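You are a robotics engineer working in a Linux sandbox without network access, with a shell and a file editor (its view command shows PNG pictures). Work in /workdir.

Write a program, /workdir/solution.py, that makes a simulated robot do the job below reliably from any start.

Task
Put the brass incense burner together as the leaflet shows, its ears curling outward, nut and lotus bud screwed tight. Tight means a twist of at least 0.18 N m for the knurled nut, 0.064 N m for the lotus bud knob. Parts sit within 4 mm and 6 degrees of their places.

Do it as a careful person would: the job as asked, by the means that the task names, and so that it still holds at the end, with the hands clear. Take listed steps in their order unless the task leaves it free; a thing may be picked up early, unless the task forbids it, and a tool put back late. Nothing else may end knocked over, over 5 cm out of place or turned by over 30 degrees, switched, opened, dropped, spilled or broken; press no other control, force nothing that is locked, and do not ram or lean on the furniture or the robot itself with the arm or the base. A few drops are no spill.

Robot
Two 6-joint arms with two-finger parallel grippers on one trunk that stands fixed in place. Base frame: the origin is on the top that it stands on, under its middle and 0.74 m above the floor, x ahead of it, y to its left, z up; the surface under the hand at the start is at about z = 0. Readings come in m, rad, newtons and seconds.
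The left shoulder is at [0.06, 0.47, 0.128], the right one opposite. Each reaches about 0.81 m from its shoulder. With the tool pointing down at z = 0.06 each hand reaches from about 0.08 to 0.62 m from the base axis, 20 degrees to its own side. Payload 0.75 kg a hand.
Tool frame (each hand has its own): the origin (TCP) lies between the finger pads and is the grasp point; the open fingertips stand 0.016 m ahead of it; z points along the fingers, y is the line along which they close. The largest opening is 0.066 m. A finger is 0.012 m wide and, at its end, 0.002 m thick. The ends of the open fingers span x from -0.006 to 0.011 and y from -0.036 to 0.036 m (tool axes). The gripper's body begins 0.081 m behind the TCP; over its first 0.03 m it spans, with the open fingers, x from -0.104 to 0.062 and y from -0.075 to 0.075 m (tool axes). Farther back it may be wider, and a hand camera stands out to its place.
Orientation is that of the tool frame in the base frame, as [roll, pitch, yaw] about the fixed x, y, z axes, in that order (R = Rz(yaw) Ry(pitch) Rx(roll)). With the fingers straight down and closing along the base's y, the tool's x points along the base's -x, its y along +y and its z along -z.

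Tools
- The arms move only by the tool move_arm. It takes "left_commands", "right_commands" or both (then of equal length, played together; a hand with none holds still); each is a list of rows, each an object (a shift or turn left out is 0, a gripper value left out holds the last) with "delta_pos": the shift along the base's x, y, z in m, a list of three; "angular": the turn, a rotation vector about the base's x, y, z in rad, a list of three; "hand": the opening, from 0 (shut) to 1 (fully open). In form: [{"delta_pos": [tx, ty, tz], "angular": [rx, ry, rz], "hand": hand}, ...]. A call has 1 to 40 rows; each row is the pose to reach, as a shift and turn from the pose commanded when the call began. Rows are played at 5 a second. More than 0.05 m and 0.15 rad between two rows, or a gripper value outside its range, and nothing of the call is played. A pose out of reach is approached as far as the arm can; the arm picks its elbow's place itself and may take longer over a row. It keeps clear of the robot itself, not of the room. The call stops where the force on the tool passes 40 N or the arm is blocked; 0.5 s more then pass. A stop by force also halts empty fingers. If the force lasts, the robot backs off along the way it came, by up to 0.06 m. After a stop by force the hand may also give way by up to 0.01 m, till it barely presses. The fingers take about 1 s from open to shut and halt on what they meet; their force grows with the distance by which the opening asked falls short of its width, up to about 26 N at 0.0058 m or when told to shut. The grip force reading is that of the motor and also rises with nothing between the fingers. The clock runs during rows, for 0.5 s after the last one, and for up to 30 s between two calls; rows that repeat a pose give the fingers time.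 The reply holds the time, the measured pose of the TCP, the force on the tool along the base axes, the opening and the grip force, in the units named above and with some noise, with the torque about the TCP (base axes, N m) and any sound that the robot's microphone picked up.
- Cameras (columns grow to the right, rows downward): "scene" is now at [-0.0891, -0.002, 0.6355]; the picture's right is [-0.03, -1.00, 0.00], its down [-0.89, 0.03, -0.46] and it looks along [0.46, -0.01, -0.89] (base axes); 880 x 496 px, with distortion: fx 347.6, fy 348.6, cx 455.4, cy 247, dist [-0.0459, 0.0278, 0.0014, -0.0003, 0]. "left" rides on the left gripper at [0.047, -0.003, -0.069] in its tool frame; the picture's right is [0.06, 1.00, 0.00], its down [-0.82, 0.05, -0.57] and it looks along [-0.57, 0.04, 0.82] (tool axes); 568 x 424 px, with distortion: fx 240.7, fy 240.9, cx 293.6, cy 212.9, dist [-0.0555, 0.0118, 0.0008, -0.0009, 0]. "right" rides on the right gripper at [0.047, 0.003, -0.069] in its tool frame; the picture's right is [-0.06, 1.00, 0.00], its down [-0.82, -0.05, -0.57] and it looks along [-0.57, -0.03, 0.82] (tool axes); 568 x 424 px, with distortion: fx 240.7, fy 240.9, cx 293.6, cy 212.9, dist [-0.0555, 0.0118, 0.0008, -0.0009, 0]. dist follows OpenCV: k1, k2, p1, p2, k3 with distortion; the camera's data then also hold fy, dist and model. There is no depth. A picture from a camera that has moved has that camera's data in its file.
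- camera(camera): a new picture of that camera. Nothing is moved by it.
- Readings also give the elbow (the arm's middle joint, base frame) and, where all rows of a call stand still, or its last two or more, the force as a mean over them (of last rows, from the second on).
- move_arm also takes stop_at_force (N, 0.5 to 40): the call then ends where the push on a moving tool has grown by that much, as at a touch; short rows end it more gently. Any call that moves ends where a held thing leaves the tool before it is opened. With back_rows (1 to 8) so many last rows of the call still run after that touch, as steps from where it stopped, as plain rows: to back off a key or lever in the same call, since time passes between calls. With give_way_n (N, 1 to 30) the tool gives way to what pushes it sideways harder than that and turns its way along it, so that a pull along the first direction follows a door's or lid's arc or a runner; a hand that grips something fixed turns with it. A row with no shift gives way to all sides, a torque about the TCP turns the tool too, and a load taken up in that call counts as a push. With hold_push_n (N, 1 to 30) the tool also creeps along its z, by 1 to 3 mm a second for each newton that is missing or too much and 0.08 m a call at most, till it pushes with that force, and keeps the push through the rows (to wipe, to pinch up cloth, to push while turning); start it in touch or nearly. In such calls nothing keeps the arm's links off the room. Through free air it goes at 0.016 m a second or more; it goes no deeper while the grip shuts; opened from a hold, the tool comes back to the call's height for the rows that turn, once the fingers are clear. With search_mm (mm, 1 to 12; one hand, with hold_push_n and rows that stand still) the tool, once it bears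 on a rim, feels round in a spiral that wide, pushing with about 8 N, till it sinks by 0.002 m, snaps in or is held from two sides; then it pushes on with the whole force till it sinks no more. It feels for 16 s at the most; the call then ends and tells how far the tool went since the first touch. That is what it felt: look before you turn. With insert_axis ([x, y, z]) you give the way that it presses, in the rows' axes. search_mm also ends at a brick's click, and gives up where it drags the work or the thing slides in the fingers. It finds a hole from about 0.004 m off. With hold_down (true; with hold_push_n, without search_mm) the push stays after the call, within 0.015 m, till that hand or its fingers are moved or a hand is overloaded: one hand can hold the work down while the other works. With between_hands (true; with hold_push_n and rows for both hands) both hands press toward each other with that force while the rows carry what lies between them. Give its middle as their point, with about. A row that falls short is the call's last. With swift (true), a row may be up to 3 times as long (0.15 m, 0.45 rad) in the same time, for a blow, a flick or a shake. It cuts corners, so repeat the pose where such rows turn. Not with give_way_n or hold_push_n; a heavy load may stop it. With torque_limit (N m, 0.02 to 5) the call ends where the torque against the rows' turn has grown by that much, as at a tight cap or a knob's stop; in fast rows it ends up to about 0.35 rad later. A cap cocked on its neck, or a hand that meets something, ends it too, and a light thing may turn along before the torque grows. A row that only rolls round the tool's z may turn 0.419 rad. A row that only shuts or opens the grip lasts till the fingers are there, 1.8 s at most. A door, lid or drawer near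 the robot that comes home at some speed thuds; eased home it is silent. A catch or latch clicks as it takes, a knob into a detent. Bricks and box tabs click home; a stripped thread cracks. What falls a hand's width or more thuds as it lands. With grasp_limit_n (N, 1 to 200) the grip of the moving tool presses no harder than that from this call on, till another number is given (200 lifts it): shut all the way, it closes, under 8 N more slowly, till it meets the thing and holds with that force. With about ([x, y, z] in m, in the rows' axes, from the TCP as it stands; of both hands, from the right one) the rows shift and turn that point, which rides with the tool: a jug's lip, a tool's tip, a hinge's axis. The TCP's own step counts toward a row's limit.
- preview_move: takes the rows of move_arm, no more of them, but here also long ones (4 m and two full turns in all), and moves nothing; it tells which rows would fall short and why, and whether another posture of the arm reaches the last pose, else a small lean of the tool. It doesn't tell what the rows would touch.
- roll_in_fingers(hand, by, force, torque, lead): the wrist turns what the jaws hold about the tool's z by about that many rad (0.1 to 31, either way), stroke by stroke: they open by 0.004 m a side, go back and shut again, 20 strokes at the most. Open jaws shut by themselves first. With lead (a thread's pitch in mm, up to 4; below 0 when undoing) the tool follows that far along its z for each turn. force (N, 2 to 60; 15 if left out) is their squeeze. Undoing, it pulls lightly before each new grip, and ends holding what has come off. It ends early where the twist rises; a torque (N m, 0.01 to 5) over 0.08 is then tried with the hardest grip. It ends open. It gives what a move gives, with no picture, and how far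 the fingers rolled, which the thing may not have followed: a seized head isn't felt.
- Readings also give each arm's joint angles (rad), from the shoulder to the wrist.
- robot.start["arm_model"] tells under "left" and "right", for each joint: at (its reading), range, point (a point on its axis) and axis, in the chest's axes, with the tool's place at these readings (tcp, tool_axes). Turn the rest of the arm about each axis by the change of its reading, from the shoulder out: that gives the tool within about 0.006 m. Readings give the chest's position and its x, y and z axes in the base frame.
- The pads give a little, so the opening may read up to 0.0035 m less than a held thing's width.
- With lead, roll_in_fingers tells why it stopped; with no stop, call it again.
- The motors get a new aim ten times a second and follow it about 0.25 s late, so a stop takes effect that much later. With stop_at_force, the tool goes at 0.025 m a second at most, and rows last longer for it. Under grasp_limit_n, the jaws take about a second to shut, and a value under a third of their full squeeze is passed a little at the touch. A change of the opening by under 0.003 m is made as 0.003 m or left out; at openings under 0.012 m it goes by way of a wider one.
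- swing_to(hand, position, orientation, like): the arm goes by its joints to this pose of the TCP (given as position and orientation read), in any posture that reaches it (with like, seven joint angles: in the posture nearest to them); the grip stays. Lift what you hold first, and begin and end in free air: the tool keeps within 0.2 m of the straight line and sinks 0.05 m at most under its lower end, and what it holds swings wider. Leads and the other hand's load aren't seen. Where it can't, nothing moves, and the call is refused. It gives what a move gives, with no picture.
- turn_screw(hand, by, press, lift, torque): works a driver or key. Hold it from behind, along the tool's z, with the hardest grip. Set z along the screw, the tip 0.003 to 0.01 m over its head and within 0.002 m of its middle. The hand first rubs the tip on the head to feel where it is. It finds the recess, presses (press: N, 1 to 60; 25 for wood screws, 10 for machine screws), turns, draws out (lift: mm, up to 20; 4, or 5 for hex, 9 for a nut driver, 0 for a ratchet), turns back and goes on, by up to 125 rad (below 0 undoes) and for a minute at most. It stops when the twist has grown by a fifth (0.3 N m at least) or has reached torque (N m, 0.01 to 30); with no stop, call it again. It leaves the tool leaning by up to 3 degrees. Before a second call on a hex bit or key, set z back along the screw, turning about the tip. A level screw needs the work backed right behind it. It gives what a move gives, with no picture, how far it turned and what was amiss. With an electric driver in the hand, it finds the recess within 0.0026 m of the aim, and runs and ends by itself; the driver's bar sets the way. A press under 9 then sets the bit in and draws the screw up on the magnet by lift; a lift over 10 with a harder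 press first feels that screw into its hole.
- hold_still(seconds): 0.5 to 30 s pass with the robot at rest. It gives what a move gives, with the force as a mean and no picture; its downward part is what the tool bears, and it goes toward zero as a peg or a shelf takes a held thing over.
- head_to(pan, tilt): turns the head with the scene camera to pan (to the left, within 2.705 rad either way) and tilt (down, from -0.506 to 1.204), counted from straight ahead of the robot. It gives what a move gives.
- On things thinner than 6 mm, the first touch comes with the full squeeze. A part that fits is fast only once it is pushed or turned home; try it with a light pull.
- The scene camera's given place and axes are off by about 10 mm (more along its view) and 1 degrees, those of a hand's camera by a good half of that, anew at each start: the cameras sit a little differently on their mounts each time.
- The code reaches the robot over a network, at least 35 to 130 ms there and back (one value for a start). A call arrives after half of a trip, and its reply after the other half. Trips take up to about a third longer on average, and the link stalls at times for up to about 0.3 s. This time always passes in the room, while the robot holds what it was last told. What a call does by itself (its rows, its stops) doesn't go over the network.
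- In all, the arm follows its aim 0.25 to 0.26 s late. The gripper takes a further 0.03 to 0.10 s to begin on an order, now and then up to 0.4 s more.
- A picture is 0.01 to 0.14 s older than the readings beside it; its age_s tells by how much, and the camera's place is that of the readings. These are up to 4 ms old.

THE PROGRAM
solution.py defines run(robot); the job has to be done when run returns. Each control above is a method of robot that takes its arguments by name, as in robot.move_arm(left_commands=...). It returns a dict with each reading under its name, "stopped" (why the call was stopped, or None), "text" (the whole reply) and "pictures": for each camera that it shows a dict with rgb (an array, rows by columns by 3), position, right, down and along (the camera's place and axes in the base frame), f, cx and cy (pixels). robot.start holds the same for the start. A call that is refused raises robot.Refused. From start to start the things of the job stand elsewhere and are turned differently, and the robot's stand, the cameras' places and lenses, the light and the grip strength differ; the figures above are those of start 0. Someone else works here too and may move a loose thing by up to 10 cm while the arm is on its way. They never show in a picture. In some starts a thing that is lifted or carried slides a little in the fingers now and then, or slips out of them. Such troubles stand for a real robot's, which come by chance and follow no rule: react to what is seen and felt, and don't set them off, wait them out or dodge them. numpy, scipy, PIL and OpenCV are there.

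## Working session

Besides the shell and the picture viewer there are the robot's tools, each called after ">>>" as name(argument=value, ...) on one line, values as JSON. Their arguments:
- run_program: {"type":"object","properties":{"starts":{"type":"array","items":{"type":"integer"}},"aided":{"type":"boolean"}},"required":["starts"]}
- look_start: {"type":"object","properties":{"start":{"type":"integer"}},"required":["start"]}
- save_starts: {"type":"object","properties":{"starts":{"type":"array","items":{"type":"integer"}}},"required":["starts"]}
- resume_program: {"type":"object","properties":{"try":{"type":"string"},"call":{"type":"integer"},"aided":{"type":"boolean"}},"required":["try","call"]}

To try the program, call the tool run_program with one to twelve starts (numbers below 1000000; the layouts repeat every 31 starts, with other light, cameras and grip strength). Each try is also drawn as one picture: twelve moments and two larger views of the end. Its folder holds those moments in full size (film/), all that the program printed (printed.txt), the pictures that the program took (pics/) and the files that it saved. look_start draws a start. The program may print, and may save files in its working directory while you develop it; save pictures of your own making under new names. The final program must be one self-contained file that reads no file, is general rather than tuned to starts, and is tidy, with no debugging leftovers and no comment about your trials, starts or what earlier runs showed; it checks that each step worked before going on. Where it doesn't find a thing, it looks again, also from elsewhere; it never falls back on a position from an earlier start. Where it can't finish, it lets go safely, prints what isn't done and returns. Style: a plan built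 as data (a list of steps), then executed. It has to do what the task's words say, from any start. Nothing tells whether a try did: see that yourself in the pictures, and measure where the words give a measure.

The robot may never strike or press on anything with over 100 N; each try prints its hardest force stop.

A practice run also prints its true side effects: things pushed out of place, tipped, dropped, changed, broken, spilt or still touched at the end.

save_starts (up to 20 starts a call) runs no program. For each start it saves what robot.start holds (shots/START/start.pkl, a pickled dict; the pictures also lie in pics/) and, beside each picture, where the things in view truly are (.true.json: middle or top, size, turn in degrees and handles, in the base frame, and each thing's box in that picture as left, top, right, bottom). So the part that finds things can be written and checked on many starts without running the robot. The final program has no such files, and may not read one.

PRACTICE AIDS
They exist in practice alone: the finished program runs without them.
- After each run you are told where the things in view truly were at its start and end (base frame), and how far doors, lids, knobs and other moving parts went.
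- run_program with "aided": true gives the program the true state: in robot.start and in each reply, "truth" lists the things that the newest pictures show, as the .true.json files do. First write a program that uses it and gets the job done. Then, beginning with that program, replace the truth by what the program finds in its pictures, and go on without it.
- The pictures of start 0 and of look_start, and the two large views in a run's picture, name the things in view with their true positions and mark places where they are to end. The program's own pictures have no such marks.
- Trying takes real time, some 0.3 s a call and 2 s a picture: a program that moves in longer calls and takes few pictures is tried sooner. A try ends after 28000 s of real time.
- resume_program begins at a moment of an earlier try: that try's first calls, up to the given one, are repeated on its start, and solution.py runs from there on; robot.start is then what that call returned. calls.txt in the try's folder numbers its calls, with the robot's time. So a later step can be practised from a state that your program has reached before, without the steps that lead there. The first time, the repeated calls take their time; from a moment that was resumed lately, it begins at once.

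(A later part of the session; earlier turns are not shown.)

```bash
cd /workdir; cat src/j_world.py
```

```text
# ---------------------------------------------------------------- seeing where things are

LARGE, SMALL = ("foot", "bowl", "stand", "neck", "lid", "cup", "stem"), ("nut", "bud")
LOOK_ALIKES = (("nut", "bud"), ("cup", "stem"))
FAINT_FIT, GOOD_FIT, SURE_FIT = 0.15, 0.25, 0.35
FAIR_MATCH, SURE_MATCH = 0.6, 0.8
PARKING = {"left": np.array([0.28, 0.42, 0.24]), "right": np.array([0.28, -0.42, 0.24])}


class World:
    """The arms and the things, and the looking that keeps track of them."""

    def __init__(self, robot):
        self.robot, self.belief = robot, Belief()
        self.arms = [Arm(robot, side, self.belief) for side in ARM_BASES]
        self.things = {name: Thing(self.belief, name) for name in (*LARGE, *SMALL, "first ear", "second ear")}
        for name, local in zip(("first ear", "second ear"), IN_STAND):
            self.things[name].put(self.things["stand"], local, spread([0.6, 0.6, 0.3], 1.5))
        self.head, self.working_arm = robot.start["head pan, tilt"], self.arms[0]
        self.scene_mount, self.table, self.leaflet, self.missing = None, None, np.zeros((0, 4)), []

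    def known(self):
        return [thing for thing in self.things.values() if thing.root.local is not None]

    def columns(self, things):
        solids = [STAND_IN_BLOCKS.at(thing.frame) if thing.name == "stand" else thing.solid for thing in things]
        return [column for solid in solids for column in columns_of(solid)]

    def obstacles(self, *without):
        """Columns for all that stands on the table: those of everything else, and those of the burner."""
        things = [thing for thing in self.known() if thing not in without and not thing.grip]
        burner = [thing for thing in things if thing.root.name == "foot"]
        loose = [thing for thing in things if thing not in burner]
        return [*ROBOT_COLUMNS, *self.leaflet, *self.columns(loose)], self.columns(burner)

    def inset(self, points):
        """How far points lie inside the table's edges."""
        return -(points[..., :2] @ self.table[:, :2].T + self.table[:, 2]).max(-1)

    def planner(self, thing):
        return Planner(self.arms, thing, *self.obstacles(thing), SPOTS[self.inset(SPOTS) > 0.08])

    def other(self, arm):
        return self.arms[arm is self.arms[0]]

    def in_way_of(self, arm):
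        loose, burner = self.obstacles()
        return loose + burner + ([] if self.is_parked(self.other(arm)) else arm_columns(self.other(arm)))

    def travel(self, arm, goal, opening=None):
        arm.follow(route(arm, goal, opening or arm.width, self.in_way_of(arm)), opening)

    def is_parked(self, arm):
        return np.linalg.norm(arm.frame[:3, 3] - PARKING[arm.side]) < 0.05

    def park(self, arm):
        spot = PARKING[arm.side]
        if not self.is_parked(arm):
            keep = arm.load and shifted(arm.frame, spot - arm.frame[:3, 3])
            self.travel(arm, keep if keep is not None and np.isfinite(posture_cost(arm.backward(keep))) else tool_at(spot, 0))

    # ------------------------------------------------------------ close looks

    def calibrate(self, arm):
        """Finds how the hand's camera sits, from where it sees its own fingers."""
        view = arm.view("robot")
        fit = Fit(view, FingerOutline(arm.width), arm.frame, spread(6, 0.5)).run()
        if fit.quality > 0.3:
            departure, noise = fit.evidence()
            point = arm.frame[:3, 3]
            self.belief.update(arm.slope(point) - arm.camera.slope(point), departure, noise + spread(0.4, 0.5))
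        return fit.quality > 0.3

    def neighbours(self, thing, riders=False):
        near = [other.solid for other in self.known() if other is not thing and not (riders and other.root is thing)
                and (other.grip or np.linalg.norm((other.middle - thing.middle)[:2]) < 0.11)]
        return sum(near[1:], near[0]) if near else None

    def sight_line(self, arm, thing):
        """How all errors show in the thing's pose as this hand's camera sees it."""
        return thing.slope(thing.middle) - arm.camera.slope(thing.middle)

    def fit(self, arm, view, thing):
        """Fits a thing where it is expected; one that is held and fits badly may have swung round between the pads."""
        loose, others = thing.own_slope(thing.middle), self.neighbours(thing)
        covariance = 1.5 * self.belief.doubt(self.sight_line(arm, thing)) + loose @ thing.freedom @ loose.T + spread(1, 1)
        fit = Fit(view, thing.shape, thing.frame, covariance, others).run()
        if thing.grip and fit.quality < SURE_FIT:
            angles = np.radians(np.outer([13, -13], range(1, 4 if thing.kind.round else 6))).ravel()
            swings = [turned(thing.local, [0, angle, 0], 7 * MM * UP) for angle in angles]
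            swung = max((Fit(view, thing.shape, thing.ground @ local, covariance, others).run(4) for local in swings),
                        key=lambda other: other.merit)
            if swung.quality > max(SURE_FIT, fit.quality + 0.12):
                thing.put(thing.parent, inverse(thing.ground) @ swung.expected, thing.freedom)
                return swung
        return fit

    def evidence(self, thing, fit):
        """A fit's departure and its noise; the model's own faults show most in distance, and in a small part's tilt."""
        departure, noise = fit.evidence()
        sight = np.r_[thing.middle - fit.view.eye, 0, 0, 0]
        size = np.linalg.norm(thing.shape.corners - thing.shape.middle, axis=1).max()
        return departure + thing.kind.swell * sight, noise + spread(0.25, 0.04 / size) + thing.kind.haze ** 2 * np.outer(sight, sight)

    def learn(self, arm, thing, fit):
        """Takes in a fit; one that surprises means that the thing has moved, or that the fit is wrong."""
        slope = self.sight_line(arm, thing)
        departure, noise = self.evidence(thing, fit)
        surprise = self.belief.surprise(slope, departure, noise)
        if surprise > 20:
            carried_off = not thing.grip and np.linalg.norm(fit.departure(fit.frame)[:3]) > 0.015
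            if carried_off or fit.quality < SURE_FIT:
                return False
            self.belief.loosen(thing.slot, thing.freedom * min(surprise / 60, 1))
            if not thing.grip:
                arm.unsettle(0.9)
        self.belief.update(slope, departure, noise)
        return True

    def look(self, arm, *things, stuff="parts", least=GOOD_FIT):
        """Fits these things in a new picture of the hand's camera. Returns those that were seen."""
        view, seen = arm.view(stuff), []
        for thing in things:
            left, right = (fingers(hand.width).at(hand.frame) for hand in self.arms)
            view.frame, view.screen = arm.camera.frame, left + right
            fit = self.fit(arm, view, thing)
            if fit.quality > least and fit.count > 25 and self.learn(arm, thing, fit):
                seen.append(thing)
        return seen

    def lose(self, thing):
        """Notes a thing as one to look for, and returns the trouble to raise."""
        if thing not in self.missing:
            self.missing.append(thing)
            thing.hollows += [(thing.parent, thing.local)] if isinstance(thing.parent, Thing) else []
        return Trouble(f"the {thing.name} is not where it was")

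    def see(self, arm, *things, least=GOOD_FIT):
        seen = self.look(arm, *things, least=least)
        for thing in things:
            if thing not in seen:
                raise self.lose(thing.root)

    def shows(self, arm, tool, things):
        """How many edge points of these things the hand's camera would see from a pose."""
        view = View(self.robot.start["pictures"][arm.side], tool @ arm.camera.local)
        screen = fingers(arm.width).at(tool)
        screen = screen + arm.load.shape.at(tool @ arm.load.local) if arm.load else screen
        points = np.concatenate([thing.solid.edges(view.eye, 5 * MM)[0] for thing in things])
        return (view.is_open(view.pixels(points)) * (screen.last_hit(points, unit(view.eye - points)) < 0)).sum()

    def go_to_see(self, point, arms=None, across=0 * UP):
        """Brings a hand over a point, so that a given direction runs across its picture. Returns its arm."""
        tools = np.array([tool_at(point, yaw, pitch) @ pose([-0.03, 0, -0.085])
                          for yaw in np.arange(12) * np.pi / 6 for pitch in (-0.3, 0, 0.3, 0.6)])
        loose, burner = self.obstacles()
        costs = []
        for arm in arms or self.arms:
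            postures = arm.backward(tools)
            room = arm_clearance(arm, postures, FULL_OPENING, loose + burner)
            costs.append(posture_cost(postures) + tight_cost(room - 0.015) + 3 * (tools[:, :3, 0] @ across) ** 2
                         + 100 * bool(arm.load) + 0.5 * (arm is not self.working_arm))
        if not np.isfinite(costs).any():
            raise Trouble("no hand gets there to look")
        k, best = np.unravel_index(np.argmin(costs), np.shape(costs))
        arm = self.take_turn((arms or self.arms)[k])
        self.travel(arm, tools[best], None if arm.load else FULL_OPENING)
        return arm

    def post_watcher(self, worker, frame):
        """Brings the free hand to where its camera sees a place along the worker's line of closing. Returns its arm."""
        arm = self.other(worker)
        yaw, distance, slant, askance = (grid.ravel() for grid in np.meshgrid(
            np.arange(24) * np.pi / 12, (0.19, 0.22, 0.25, 0.28), (0.45, 0.6), (-0.4, 0, 0.4)))
        sights = (about(2, yaw) @ about(1, slant))[:, :, 0]
        axes = about(2, yaw + askance) @ about(1, np.pi / 2 + slant + 0.22)
        tools = pose(frame[:3, 3] - sights * distance[:, None] - axes @ arm.mount[:3, 3], axes)
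        postures = arm.backward(tools)
        costs = (posture_cost(postures) + tight_cost(arm_clearance(arm, postures, FULL_OPENING, self.in_way_of(arm)) - 0.01)
                 + 8 * (sights @ np.cross(worker.frame[:3, 1], UP)) ** 2 + 12 * np.maximum(sights @ frame[:3, 0] - 0.4, 0)
                 + 25 * distance + slant + abs(askance))
        if arm.load or not np.isfinite(costs).any():
            return None
        self.travel(arm, tools[costs.argmin()], FULL_OPENING)
        return arm

    def take_turn(self, arm):
        """Only one arm works over the table at a time."""
        self.park(self.other(arm))
        self.working_arm = arm
        return arm

    def inspect(self, thing):
        """Tells from close by which way a part lies, and whether it is that part or its look-alike."""
        arm = self.go_to_see(thing.middle)
        view, middle, fits = arm.view(), thing.middle, []
        covariance = 1.5 * self.belief.doubt(self.sight_line(arm, thing)) + spread([5, 5, 1], [1, 1, 25])
        alike = [self.things[name] for pair in LOOK_ALIKES if thing.name in pair for name in pair]
        for other in [other for other in alike if other.parent is None] or [thing]:
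            for k, rest in enumerate((*other.kind.rests, *other.kind.fallen)):
                likely = 0.05 * (other is thing) + 0.05 * (k < len(other.kind.rests))
                for yaw in other.kind.yaws(rest, 4):
                    frame = pose(rotation=about(2, yaw + heading(thing.frame @ inverse(rest)))) @ rest
                    frame = shifted(frame, (middle - place(frame, other.shape.middle)) * [1, 1, 0])
                    fit = Fit(view, other.shape, frame, covariance, self.neighbours(thing)).run(4, np.radians([-30, 0, 30]))
                    fits.append((fit.merit + 1.5 * view.contrast(other.shape, fit.frame) + likely, fit, other))
        _, fit, other = max(fits, key=lambda found: found[0])
        if fit.quality < FAINT_FIT:
            raise self.lose(thing)
        if other is not thing:
            thing.lay(other.frame, 5, 30)
        fit.expected = turned(fit.expected, fit.departure(fit.frame)[5] * UP, place(fit.expected, other.shape.middle))
        other.lay(fit.expected, 5, 10)
        other.inspected = True
        self.learn(arm, other, fit)
        if other is not thing:
            raise Trouble(f"the {other.name} was taken for the {thing.name}")

    def find_sockets(self):
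        """The bowl may have turned unseen: its round body tells nothing of that, so the sockets are sought all round."""
        bowl = self.things["bowl"]
        arm = self.go_to_see(bowl.middle + 0.07 * UP, across=bowl.frame[:3, 0])
        self.see(arm, bowl)
        view, basin = arm.view(), BASIN.at(bowl.frame)
        fits = [Fit(view, SOCKETS, frame, spread(0.5, [0.3, 0.3, 4]), basin)
                for frame in bowl.frame @ pose(rotation=about(2, np.radians(np.arange(-90, 90, 6))))]
        for fit in fits:
            fit.settle(fit.frame, fit.edges(fit.frame), (6, 4, 3, 2))
        fit = max(fits, key=lambda other: other.quality)
        if fit.quality < GOOD_FIT:
            raise self.lose(bowl.root)
        bowl.root.local = turned(bowl.root.local, heading(inverse(bowl.frame) @ fit.frame) * UP, bowl.middle)
        self.belief.loosen(bowl.root.slot, spread(0, [0, 0, 2]))
        self.see(arm, bowl)

    def look_in_hollows(self, thing):
        """Tells whether a thing that slipped out has dropped into a seat."""
        while thing.hollows:
            support, local = thing.hollows.pop()
            frame, spot = thing.frame, support.frame @ local
            arm = self.go_to_see(place(spot, thing.shape.middle) + 0.03 * UP, across=spot[:3, 0] * (not thing.kind.round))
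            self.look(arm, support)
            thing.put(support, local, spread(1, 2))
            if self.fit(arm, arm.view(), thing).quality > SURE_FIT and self.look(arm, thing):
                thing.seated = thing.on_burner
                return True
            thing.lay(frame, 5, 30)
        return False

    # ------------------------------------------------------------ surveys of the table

    def scene_view(self, pan=0.0):
        """A picture of the head's camera, whose place is corrected by the robot's own base plates."""
        if pan:
            self.robot.head_to(pan=self.head[0] + pan, tilt=min(self.head[1], 1.2))
        picture = self.robot.camera(camera="scene")["pictures"]["scene"]
        if pan:
            self.robot.head_to(pan=self.head[0], tilt=min(self.head[1], 1.2))
        frame = camera_pose(picture)
        if self.scene_mount is None:
            others = sum((TURRET.at(base) for base in ARM_BASES.values()), Shape(box(-60, 0, 60, 61, 62)))
            fit = Fit(View(picture, stuff="robot"), LANDMARKS, np.eye(4), spread([10, 10, 16], 0.9), others).run()
            self.scene_mount = inverse(frame) @ inverse(fit.frame) @ frame
        return View(picture, frame @ self.scene_mount)

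    def viewpoints(self):
        for arm in self.arms:
            self.park(arm)
        for pan in (0, 0.5, -0.5):
            yield self.scene_view(pan)
        for x, y in ((0.3, 0.1), (0.3, -0.1), (0.12, 0.2), (0.12, -0.2), (0.35, 0.3), (0.35, -0.3)):
            yield self.go_to_see(np.array([x, y, 0.17])).view()

    def note_leaflet(self, middle, back, half):
        along = np.outer(np.linspace(-half + 0.02, half - 0.02, 9), [-back[1], back[0]])
        self.leaflet = [(*point, radius, top) for behind, radius, top in ((0.035, 0.04, 0.13), (0.09, 0.065, 0.27))
                        for point in middle + behind * back + along]

    def note_gone(self, survey):
        """A thing has gone where the bare table shows in its place."""
        for thing in self.known():
            if thing.parent is None and survey.bare_share(thing.shape, thing.frame) > 0.75:
                self.lose(thing)

    def survey(self, view):
        """What a view shows on the table besides the things whose places are known."""
        survey = Survey(view)
        if self.table is None:
            self.table = survey.table_edges()
        if survey.leaflet and not len(self.leaflet):
            self.note_leaflet(*survey.leaflet)
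        for thing in self.known():
            if thing.root not in self.missing:
                survey.explain(thing.shape, thing.frame)
        return survey

    def take_stock(self):
        self.note_gone(Survey(self.scene_view()))
        self.find()

    def find(self):
        """Looks over the table, from one place after another, until all that is missing is found."""
        for view in self.viewpoints() if self.missing else ():
            survey = self.survey(view)
            unsure = [thing for thing in self.missing if thing.name in SMALL or not self.pick_out(survey, thing, SURE_MATCH)]
            self.missing = [thing for thing in unsure if not (self.pick_out(survey, thing, FAIR_MATCH) or self.look_in_hollows(thing))]
            if not self.missing:
                return
        if self.missing:
            raise Trouble(f"the {self.missing[0].name} is not to be seen")

    def pick_out(self, survey, thing, least):
        """Gives a thing the patch that its silhouette matches best, if that is well enough."""
        riders = [other for other in self.things.values() if other is not thing and other.root is thing]
        if thing.local is None:
            thing.local, first = np.eye(4), True
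        else:
            first = False
        shape = sum((other.shape.at(inverse(thing.frame) @ other.frame) for other in riders), thing.shape)
        kind = KINDS["bowl"] if self.things["bowl"] in riders else thing.kind
        rests, fallen = (thing.kind.rests[:1], []) if first or riders else (thing.kind.rests, thing.kind.fallen)
        found = [(score - 0.08 * odd, frame, odd) for odd, ways in enumerate((rests, fallen)) for rest in ways
                 for score, frame in survey.candidates(shape, rest, kind.yaws(rest, 16 if kind.round else 48))]
        score, frame, odd = max(found, key=lambda match: match[0], default=(0, None, 0))
        if score < least:
            thing.local = None if first else thing.local
            return False
        survey.explain(shape, frame)
        if riders and not first and (frame[:3, 0] @ thing.frame[:3, 0]) < 0:
            frame = frame @ HALF_TURN
        unmoved = not first and np.linalg.norm(place(frame, thing.shape.middle) - thing.middle) < 0.01
        if unmoved:
            # The fault lay with the hand that missed it, or it lies otherwise than it seems to.
            self.working_arm.unsettle(0.8, first=0)
        thing.lay(frame, 4, 10)
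        thing.hollows.clear()
        thing.inspected, thing.seated = len(thing.kind.rests) == 1 and not (odd or unmoved), False
        return True
```

```bash
cd /workdir; sed -n 1,270p src/k_work.py
```

```text
# ---------------------------------------------------------------- doing the work

PECKS = [np.zeros(3)] * 2 + [about(2, 2.4 * k) @ [0.75 * MM * np.sqrt(k), 0, 0] for k in range(1, 16)]
THREAD_PITCH = 1.2 * MM
SCREW_OPENING = 0.038
GIRTH = (0.1, 0.165)


@dataclass
class Step:
    """A part goes on a support: where, how deep it slides in (mm), with what play, and what shows the place.
    A threaded part also has the length of its thread (mm), the twist that makes it tight, and the push (N)
    that keeps its support from turning along. A flat part, which its own hand sees edge on, is watched by the other."""
    part: str
    support: str = ""
    seats: tuple = ()
    depth: float = 0.0
    play: float = 0.0
    marks: tuple = ()
    thread: float = 0.0
    torque: float = 0.0
    push: int = 0
    watched: bool = False

    @property
    def lift(self):
        return (self.depth + 25) * MM


class Work(World):
    """The skills: choosing the site, taking, setting down, fitting and screwing."""

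    def begin(self, _):
        for arm in self.arms:
            arm.restate()
            self.calibrate(arm)
            self.park(arm)
            self.calibrate(arm)
        self.missing = [self.things[name] for name in LARGE + SMALL]
        self.find()
        for arm in self.arms:
            self.take_bearings(arm)

    def take_bearings(self, arm):
        """Learns an arm's errors from a look at the larger things that stand on its side of the table."""
        large = [self.things[name] for name in LARGE]
        ahead = np.array([0.25, arm.shoulder[1] / 4, 0])
        large.sort(key=lambda thing: np.linalg.norm(thing.middle - ahead))
        self.go_to_see((ahead + large[0].middle + large[1].middle) / 3 * [1, 1, 0] + 0.1 * UP, [arm])
        self.look(arm, *large[:4])

    # ------------------------------------------------------------ where to build

    def ear_costs(self, bowls):
        """For each pose of the bowl, how hard it is to bring the ears from their stand to both sockets."""
        ear = self.things["first ear"]
        planner = Planner(self.arms, ear, self.obstacles(ear)[0], [])
        costs = planner.direct_costs((bowls[:, None] @ np.array(IN_BOWL)).reshape(-1, 4, 4), 0.045)
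        return np.minimum(costs, 15).reshape(-1, 2).sum(1)

    def sites(self):
        """Poses that the foot can be slid to, the present one first, and how hard the work would be at each."""
        foot, bud = self.things["foot"], self.things["bud"]
        loose, here = self.obstacles(foot)[0], foot.frame[:3, 3]
        rays = here + about(2, np.arange(24) * np.pi / 12)[:, None, :, 0] * np.arange(0.02, 0.31, 0.02)[:, None]
        room = np.minimum(np.minimum.accumulate(room_at(rays.reshape(-1, 3), loose).reshape(24, -1), 1), self.inset(rays)) - 0.06
        spots = np.r_[here[None], rays[room > 0.012]]
        bowls = pose(spots + ON_ROD)[:, None] @ pose(rotation=about(2, np.arange(6) * np.pi / 6))
        costs = self.ear_costs(bowls.reshape(-1, 4, 4)).reshape(len(spots), -1).min(1)
        tops = Planner(self.arms, bud, loose, []).options(pose(spots + 0.18 * UP), 0.03, upright=True)
        costs += 4 * np.minimum(cheapest(tops.state, tops.cost, len(spots)), 10)
        costs += 100 * np.maximum(0.13 - room_at(spots, [column for column in loose if column[3] > 0.2]), 0)
        for name in ("lid", "cup", "neck", "stand"):
            costs += 60 * np.maximum(0.16 - np.linalg.norm((spots - self.things[name].middle)[:, :2], axis=1), 0)
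        costs[1:] += tight_cost(room[room > 0.012]) + HOP_COST + 10 * np.linalg.norm(spots[1:] - here, axis=1)
        return pose(spots, foot.frame[:3, :3]), costs

    def set_out(self, _):
        """Slides the foot, which is too heavy to lift, to where the hands can do all the work."""
        foot = self.things["foot"]
        for _ in range(5):
            sites, costs = self.sites()
            planner, better = self.planner(foot), np.argsort(costs)[:min((costs < costs[0]).sum(), 20)]
            moves = [(planner.slide(sites[k]), costs[k]) for k in better]
            move, cost = min(moves, key=lambda pair: pair[0].cost + pair[1], default=(None, np.inf))
            if move is None or move.cost + cost > costs[0]:
                return
            if any(arm.load for arm in self.arms):
                self.empty_hands()
            else:
                self.slide(foot, move)

    def slide(self, thing, move):
        arm, shift = move.arm, (move.end - move.start)[:3, 3]
        self.close_on(thing, move)
        start = arm.frame
        try:
            arm.line(shifted(start, shift), 0.008, free=False)
        finally:
            thing.lay(shifted(thing.frame, (arm.frame - start)[:3, 3] * [1, 1, 0]), 3, 10)
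        arm.ease()
        arm.open_to(move.grip.opening)
        arm.line(shifted(arm.frame, 0.06 * UP), 0.01, free=False)
        self.see(arm, thing)

    def waiting_places(self, thing):
        """Where a small part may wait: standing if it can, and near the arm that will screw it on."""
        frames, costs = self.planner(thing).rests()
        shoulder = min((arm.shoulder for arm in self.arms), key=lambda at: np.linalg.norm(at - self.things["foot"].middle))
        reach = np.linalg.norm((frames[:, :3, 3] - shoulder)[:, :2], axis=1)
        return frames, costs + 2 * HOP_COST * (frames[:, 2, 2] < 0.9) + 1.5 * HOP_COST * ramp(reach, 0.48, 0.54)

    def is_hemmed_in(self, thing):
        """Whether the burner, once it has its ears, will keep the hands from a loose part."""
        x, y, _ = self.things["foot"].middle
        if thing.name in SMALL:
            return np.linalg.norm(thing.middle[:2] - (x, y)) < ELBOW_ROOM - 0.02
        now, later = (Planner(self.arms, thing, ROBOT_COLUMNS, burner).starts().cost.min(initial=99) for burner in ([], [(x, y, *GIRTH)]))
        return later > now + 12

    def clear_away(self, step):
        """A part that lies close to the foot is moved off while the hand can still get at it."""
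        thing = self.things[step.part]
        if thing.grip or self.is_hemmed_in(thing):
            self.carry(thing, lambda: self.waiting_places(thing), lambda move: self.set_down(thing, move.end))

    # ------------------------------------------------------------ taking and setting down

    def carry(self, thing, goals, finish, **manner):
        """Brings a thing to one of the goals, by way of the table where it has to change grips."""
        for _ in range(5):
            if not thing.grip:
                self.empty_hands()
                self.take_stock()
                if not thing.inspected:
                    self.inspect(thing)
                self.free(thing)
                self.take(thing, self.planner(thing).choose(*goals(), **manner))
            move = self.planner(thing).choose(*goals(), **manner)
            self.take_turn(move.arm)
            if move.final:
                return finish(move)
            self.set_down(thing, move.end)
        raise Trouble(f"the {thing.name} does not get to its place")

    def free(self, thing):
        """Draws a part away from whatever keeps the hands from gripping it properly."""
        planner = self.planner(thing)
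        cost = planner.starts().cost.min(initial=np.inf)
        if thing.parent is None and cost > 20 and (move := planner.drag()).cost < cost:
            self.slide(thing, move)
            self.inspect(thing)

    def reach_for(self, arm, thing, held, opening, marks):
        """Brings the open hand down round a thing by sight. The marks are what has to stay in view."""
        self.take_turn(arm)
        hovers = [backed_off(thing.frame @ held, distance) for distance in (0.06, 0.05, BACK_OFF)]
        self.travel(arm, next((tool for tool in hovers if arm.reaches(arm.backward(tool))), hovers[-1]), opening)
        self.see(arm, *marks)
        for distance in (0.035, 0.018):
            arm.settle(backed_off(thing.frame @ held, distance), 2.5 * MM)
            self.see(arm, marks[-1], least=FAINT_FIT)
        arm.settle(thing.frame @ held, 1.5 * MM, 0.008)
        self.look(arm, marks[-1])
        if gap(arm.frame, thing.frame @ held)[0] > 2 * MM:
            arm.settle(thing.frame @ held, 1.5 * MM, 0.008)

    def close_on(self, thing, move):
        """Grips a thing where it is. Returns the tool's pose in the thing's frame."""
        arm, grip = move.arm, move.grip
        held = inverse(thing.frame) @ move.start @ grip.frame
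        thing.failed.append((arm, thing.frame @ held))
        self.reach_for(arm, thing, held, grip.opening, [thing.parent, thing] if thing.parent else [thing])
        arm.open_to(0, grasp_limit_n=200)
        if grip.width and not max(grip.width - 0.005, 0.3 * grip.width) < arm.width < grip.width + 0.004:
            arm.open_to(grip.opening)
            raise self.lose(thing)
        return held

    def take(self, thing, move):
        arm, holder = move.arm, thing.parent
        held = self.close_on(thing, move)
        thing.hollows = [(holder, thing.local)] if holder else []
        self.attach(arm, thing, move.grip, held)
        if holder is self.things["stand"]:
            self.draw_out(arm, thing, holder)
        else:
            arm.line(shifted(arm.frame, 0.035 * UP), 0.008, free=False)
        arm.unsettle(0.5)
        self.check_load(arm)

    def draw_out(self, arm, ear, stand):
        """Leans an ear inward while lifting it: leaning outward it wedges in the light stand and takes that along."""
        start, tenon, axis = arm.frame, place(ear.frame, 10 * MM * UP), ear.frame[:3, 1]
        for lean in (0.05, 0.09, 0.13, 0.16):
            tool = turned(start, -lean * axis, tenon)
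            arm.line(tool, 0.008, free=False)
            arm.line(shifted(tool, 0.033 * UP), 0.004, free=False)
            view = arm.view()
            stays, rides = (Fit(view, stand.shape, frame, spread(4, 3), ear.solid).run(4).quality
                            for frame in (stand.frame, arm.frame @ inverse(tool) @ stand.frame))
            if rides < max(stays, GOOD_FIT):
                return
        arm.line(start, 0.008, free=False)
        self.let_go(arm)
        ear.put(stand, inverse(stand.frame) @ ear.frame, ear.freedom)
        raise Trouble(f"the {ear.name} sticks in its stand")

    def attach(self, arm, thing, grip, held):
        """The closing fingers centre the thing and square it up; along the pads it stays as it was."""
        nominal, actual = inverse(held), inverse(arm.frame) @ thing.frame
        local = turned(nominal, turn_vector(actual[:3, :3] @ nominal[:3, :3].T) * [0, 1, 0], np.zeros(3))
        local = shifted(local, (place(actual, held[:3, 3]) - place(local, held[:3, 3])) * [1, 0, 1])
        thing.put(arm, local, spread([1.2, 0.4, 1.2], [1.5, 2, 1.5]))
        thing.grip, arm.load = Grip(inverse(local), arm.width, grip.opening, 0), thing

    def has_slipped_out(self, arm):
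        return arm.width < 0.5 * arm.load.grip.width

    def check_load(self, arm, *marks):
        """Makes sure that the thing is still in the hand, and sees how it sits there. Returns the marks seen."""
        thing = arm.load
        if self.has_slipped_out(arm):
            raise Trouble(f"the {thing.name} has slipped out")
        seen = self.look(arm, thing, *marks)
        return [mark for mark in marks if mark in seen]

    def detach(self, arm):
        thing, frame = arm.load, arm.load.frame
        thing.grip = arm.load = None
        thing.lay(frame, 3, 5)
        return thing

    def lower(self, arm, aim, height, lowest, firm=(0, 0)):
        """Lowers the load stride by stride till it is borne or has reached the lowest height; between the two
        firm heights it is pushed on through some friction. Returns the height reached."""
        level = top = height
        while height > lowest + 0.1 * MM:
            before, sliding = level, firm[0] < level < firm[1]
            height = max(height - (0.007 if sliding else 0.0035), lowest)
            arm.line(shifted(aim, height * UP), 0.003, free=False)
            level = (arm.frame - aim)[2, 3]
            lag, push = (0.011, 26) if firm[0] < level < firm[1] else (0.003, 16)
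            if min(level, top - MM) > height + lag or arm.reply[arm.side + "_wrist_force"][2] > push and before - level < 0.002:
                break
        return level

    def let_go(self, arm):
        opening = arm.load.grip.opening
        arm.ease()
        arm.open_to(min(arm.width + 0.008, opening))
        arm.open_to(opening)
        self.detach(arm)

    def withdraw(self, arm):
        arm.line(backed_off(arm.frame), 0.01, free=False)
        arm.unsettle(0.7)

    def set_down(self, thing, frame):
        arm = thing.parent
        self.travel(arm, shifted(frame, 0.035 * UP) @ inverse(thing.local))
        self.check_load(arm)
        aim = frame @ inverse(thing.local)
        arm.settle(shifted(aim, 0.012 * UP), 3 * MM)
        self.lower(arm, aim, 0.012, -0.016)
        self.let_go(arm)
        thing.lay(shifted(frame, (thing.frame - frame)[:3, 3] * [1, 1, 0]), 3, 4)
        self.withdraw(arm)
        thing.failed.clear()
```

```bash
cd /workdir; sed -n 271,540p src/k_work.py; ls runs | tail -30
```

```text
        if all(abs(frame[2, 2] - rest[2, 2]) > 0.01 for rest in thing.kind.rests):
            raise self.lose(thing)
        self.see(arm, thing)

    def empty_hands(self):
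        """Lays down what is held: in a way that it can rest in or, where the grip allows none, as it hangs."""
        for thing in [arm.load for arm in self.arms if arm.load]:
            planner = self.planner(thing)
            move = planner.choose(*planner.rests(grounded(thing.shape, thing.frame[:3, :3])))
            self.take_turn(move.arm)
            self.set_down(thing, move.end)

    # ------------------------------------------------------------ fitting a part

    def seats(self, step):
        """The poses that the part may end in, and what speaks against each."""
        support, part = self.things[step.support], self.things[step.part]
        frames = support.frame @ np.array(step.seats)
        if step.part == "bowl":
            return frames, self.ear_costs(frames)
        if part.kind is KINDS["ear"]:
            taken = [min(np.linalg.norm(other.frame[:3, 3] - frame[:3, 3]) for other in self.known() if other is not part) < 0.01
                     for frame in frames]
            near = np.linalg.norm(frames[:, :3, 3] - self.things["stand"].middle, axis=1)
            return frames, np.where(taken, np.inf, 50 * (near.max() - near))
        return frames, np.zeros(len(frames))

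    def put_on(self, step):
        thing = self.things[step.part]
        if not thing.seated:
            self.carry(thing, lambda: self.seats(step), lambda move: self.fit_in(step, move),
                       lift=step.lift, on_burner=True, upright=bool(step.thread))

    def put_on_bare_foot(self, step):
        """The foot can be slid only while it is bare, so this is the last time to see to its place."""
        if not self.things[step.part].seated:
            self.set_out(step)
        self.put_on(step)

    def put_in_socket(self, step):
        if not self.things[step.part].seated:
            self.find_sockets()
        self.put_on(step)

    def vantage(self, arm, hover, marks, swing=False):
        """A pose beside the hovering one from which the load hides the marks least, and the way back is free.
        Where no such pose is in reach, the wrist also swings the load out of the line of sight."""
        offsets = [0 * UP] + [about(2, angle) @ [radius, 0, rise] for radius in (0.03, 0.06, 0.09)
                              for rise in (0, 0.015, 0.03) for angle in np.arange(8) * np.pi / 4]
        offsets, rolls = map(np.array, zip(*product(offsets, (0, 0.8, -0.8, 1.4, -1.4) if swing else [0])))
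        tools = np.array([pose(hover[:3, 3] + offsets * [share, share, 1], about(2, share * rolls) @ hover[:3, :3])
                          for share in (1, 0.67, 0.33, 0)])
        loose, burner = self.obstacles()
        postures = arm.backward(tools)
        room = np.minimum(arm_clearance(arm, postures, arm.width, loose + burner),
                          clearance(place(tools @ arm.load.local, arm.load.shape.corners), loose + burner))
        shown = np.array([self.shows(arm, tool, marks) for tool in tools[0]])
        best = np.argmin(0.3 * (posture_cost(postures) + tight_cost(room + 0.005)).max(0)
                         - 6 * np.sqrt(shown / (shown.max() + 1)) + 20 * np.linalg.norm(offsets, axis=1) + 0.8 * abs(rolls))
        return tools[0, best] if swing or shown[best] > 80 else self.vantage(arm, hover, marks, swing=True)

    def feel_tip(self, arm, support, aim):
        """Rests a threaded part's rim on the tip of its screw: that tells how deep in the hand it sits."""
        thing, beside = arm.load, shifted(aim, 6.5 * MM * aim[:3, 1])
        arm.settle(shifted(beside, 0.008 * UP), 1.5 * MM)
        height = self.lower(arm, beside, 0.008, -0.012)
        if abs(height) < 0.007:
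            self.belief.loosen(thing.slot, spread([0.5, 0, 1.5], 0))
            slope = thing.slope(thing.frame[:3, 3]) - support.slope(thing.frame[:3, 3])
            self.belief.update(slope[2:3], np.array([-height]), np.eye(1) * (0.4 * MM) ** 2)
        arm.line(shifted(arm.frame, 0.008 * UP), 0.004, free=False)

    def fit_in(self, step, move):
        thing, support, arm = self.things[step.part], self.things[step.support], move.arm
        marks, depth = [self.things[name] for name in step.marks], step.depth * MM
        seat = inverse(support.frame) @ move.end
        home = (step.thread + min(0.6 * (step.depth - step.thread), 5)) * MM

        def aim(height=0.0):
            return shifted(support.frame @ seat, height * UP) @ inverse(thing.local)

        def check():
            """Looks at part and place. Tells whether the part was seen."""
            if not watcher or self.has_slipped_out(arm):
                self.check_load(arm, *marks)
                return True
            self.belief.loosen(thing.slot, spread([1.5, 0, 1.5], [0, 2.5, 0]))
            self.look(arm, *marks)
            return thing in self.look(watcher, *marks, thing, stuff="brass")

        def is_home():
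            if watcher:
                check()
            return not watcher or gap(thing.frame, support.frame @ seat)[0] < home + MM

        self.travel(arm, self.vantage(arm, aim(step.lift), marks))
        thing.hollows = [(support, shifted(seat, step.thread * MM * UP))]
        if not self.check_load(arm, *marks):
            raise self.lose(support.root)
        over = aim(depth + 0.015)
        arm.line(shifted(over, max((arm.frame - over)[2, 3], 0) * UP))
        arm.settle(over, 2 * MM)
        watcher = step.watched and self.post_watcher(arm, shifted(support.frame @ seat, depth * UP))
        sightings = [check()]
        if step.thread:
            self.feel_tip(arm, support, aim(depth))
        for offset in PECKS:
            posture = arm.backward(aim())
            if not arm.reaches(posture) or arm_clearance(arm, posture, arm.width, *self.obstacles()) < 0:
                raise Trouble(f"the {thing.name} has swung round in the fingers")
            arm.settle(shifted(aim(depth + 0.005), offset), 0.7 * MM)
            sightings.append(check())
            if not any(sightings[-2:]):
                raise Trouble(f"the {thing.name} does not sit in the hand as it should")
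            target = shifted(aim(), offset)
            if gap(arm.frame, shifted(target, (depth + 0.005) * UP))[0] > 1.5 * MM:
                arm.settle(shifted(target, (depth + 0.005) * UP), 0.7 * MM)
            height = self.lower(arm, target, depth + 0.005, (step.thread - 8) * MM, (home, depth - 0.004))
            if height < (step.thread - 5.5) * MM:
                raise self.lose(support.root)
            if height < home and is_home():
                break
            arm.line(shifted(arm.frame, (depth + 0.005 - height) * UP), 0.005, free=False)
        else:
            raise Trouble(f"the {thing.name} does not go in")
        if step.thread:
            self.detach(arm)
            thing.put(support, shifted(seat, step.thread * MM * UP), spread([0.2, 0.2, 1], [0.3, 0.3, 0]))
            thing.seated = True
            self.stroke(arm, step, self.sweep(arm)[1], 3)
            return
        self.let_go(arm)
        thing.put(support, seat, spread([step.play, step.play, 0.3], [0.4, 0.4, 3]))
        thing.seated = True
        self.withdraw(arm)
        seen = self.look(watcher or arm, *marks, thing, stuff="brass" if watcher else "parts")
        self.take_turn(arm)
        if thing not in seen:
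            raise self.lose(thing)

    # ------------------------------------------------------------ screwing

    def sweep(self, arm):
        """The wrist angles between which the hand can turn freely where it is."""
        angles = np.arange(-2.7, 2.71, 0.15)
        postures = arm.posture + np.outer(angles - arm.posture[5], np.eye(6)[5])
        blocked = angles[arm_clearance(arm, postures, SCREW_OPENING, *self.obstacles()) < 0.008]
        return (max(blocked[blocked < arm.posture[5] - 0.15] + 0.15, default=-2.7),
                min(blocked[blocked > arm.posture[5] + 0.15] - 0.15, default=2.7))

    def stroke(self, arm, step, to, push, row=0.4, limit=None):
        """Presses on a gripped part, turns it along its thread and lets go. Tells whether it met the torque limit."""
        thing, start, width = self.things[step.part], arm.reading[5], arm.width
        pressing = {"hold_push_n": push} if push else {}
        if push:
            arm.send([arm.command] * (2 + push), **pressing)
        arm.twist(to, row, torque_limit=limit or 0.04 + 0.4 * step.torque, **pressing)
        met = "torque" in (arm.reply["stopped"] or "") and abs(arm.width - width) < 1.8 * MM
        thing.local = shifted(thing.local, -THREAD_PITCH * UP * (arm.reading[5] - start) / (2 * np.pi))
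        arm.restate()
        arm.open_to(SCREW_OPENING)
        return met

    def regrip(self, arm, step, angle, squeeze):
        """Turns the open hand back, looks, and takes the part again. Returns how far it still stands out."""
        thing, marks = self.things[step.part], [self.things[name] for name in step.marks]
        arm.twist(angle)
        self.belief.loosen(thing.root.slot, spread([1, 1, 0], [0, 0, 5]))
        self.belief.loosen(thing.slot, spread([0, 0, 0.7], 0))
        self.look(arm, *marks, thing)
        tool = thing.parent.frame @ pose(thing.local[:3, 3]) @ thing.kind.grips[0].frame
        tool = tool @ pose(rotation=about(2, heading(inverse(tool) @ arm.frame)))
        if np.linalg.norm((arm.frame - tool)[:3, 3] * [1, 1, 0.4]) > 1.2 * MM:
            arm.settle(tool, 1.2 * MM)
            arm.ease()
        arm.open_to(0, grasp_limit_n=squeeze)
        if abs(arm.width - thing.kind.grips[0].width) > 0.005:
            thing.seated = False
            raise self.lose(thing)
        return (thing.local - step.seats[0])[2, 3]

    def hand_on(self, step):
        """The arm whose open hand is round a threaded part; one is brought there if need be."""
        thing = self.things[step.part]
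        for arm in self.arms:
            if np.linalg.norm(arm.frame[:3, 3] - thing.middle) < 0.025:
                return arm
        planner = self.planner(thing)
        ways = planner.options(thing.frame[None], on_burner=True, upright=True)
        if not len(ways.cost):
            raise Trouble(f"no hand gets at the {thing.name}")
        arm, grip = planner.holds[ways.hold[ways.cost.argmin()]]
        held = inverse(thing.frame) @ ways.frame[ways.cost.argmin()] @ grip.frame
        self.reach_for(arm, thing, held, SCREW_OPENING, [self.things[step.marks[0]]])
        return arm

    def screw(self, step):
        """Puts a part on its thread, runs it down with long strokes and tightens it."""
        self.put_on(step)
        arm = self.hand_on(step)
        low, high = self.sweep(arm)
        push, squeeze = (3, 200) if step.push > 3 else (0, 16)
        spare = 2
        for _ in range(24):
            gap_left = self.regrip(arm, step, low, squeeze)
            met = self.stroke(arm, step, high, push)
            spare -= gap_left < 0.7 * MM
            if met and gap_left < 2.5 * MM or spare < 0:
                if self.tighten(arm, step, max(low, min(high - 0.9, -0.5))):
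                    return self.withdraw(arm)
                spare = 1
        raise Trouble(f"the {step.part} does not get tight")

    def tighten(self, arm, step, angle):
        """Twists with the hardest grip, pressing so that what lies below holds still, till the twist is met twice."""
        met = 0
        for share in (1, 1, 0.85, 0.7, 0.7):
            self.regrip(arm, step, angle, 200)
            push, limit = int(step.push * np.sqrt(share)), share * (1.5 * step.torque + 0.05)
            met += self.stroke(arm, step, angle + 0.8, push, 0.025, limit)
            if met == 2:
                return True
        return False

    # ------------------------------------------------------------ when something goes wrong

    def back_out(self):
        """Frees both hands, upward, and notes what they have lost."""
        for arm in self.arms:
            arm.ease()
            if arm.load and self.has_slipped_out(arm):
                thing = self.detach(arm)
                thing.local = shifted(thing.local, -thing.solid.corners[:, 2].min() * UP)
                self.lose(thing)
            if not arm.load:
                arm.open_to(max(arm.width, SCREW_OPENING))
            if not self.is_parked(arm):
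                rises = [shifted(arm.frame, rise * UP) for rise in (0.07, 0.05, 0.03)]
                arm.line(next((tool for tool in rises if arm.reaches(arm.backward(tool))), arm.frame), 0.01, free=False)
            arm.restate()

    def perform(self, action, step):
        """Does one step, and after a mishap gets its bearings and tries again."""
        trouble, searches = None, 0
        for attempt in range(10):
            try:
                if trouble:
                    self.back_out()
                    searches += 1
                    self.find()
                    searches = 0
                if attempt % 3 == 2:
                    self.empty_hands()
                return action(self, step)
            except (Trouble, self.robot.Refused, ValueError, cv2.error) as reason:
                trouble = reason
            if searches == 2:
                break
        raise Trouble(str(trouble))

    def finish(self, _):
        """Puts down whatever is still held, and takes both hands away."""
        self.back_out()
        self.empty_hands()
        for arm in self.arms:
            self.park(arm)
033_start154
033_start156
033_start160
033_start165
033_start167
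033_start171
034_start180
034_start181
034_start182
034_start183
034_start184
034_start185
034_start186
034_start187
034_start188
034_start189
034_start190
034_start191
035_start191
035_start192
035_start193
035_start194
035_start195
035_start196
035_start197
035_start198
035_start199
035_start200
035_start201
035_start202
```

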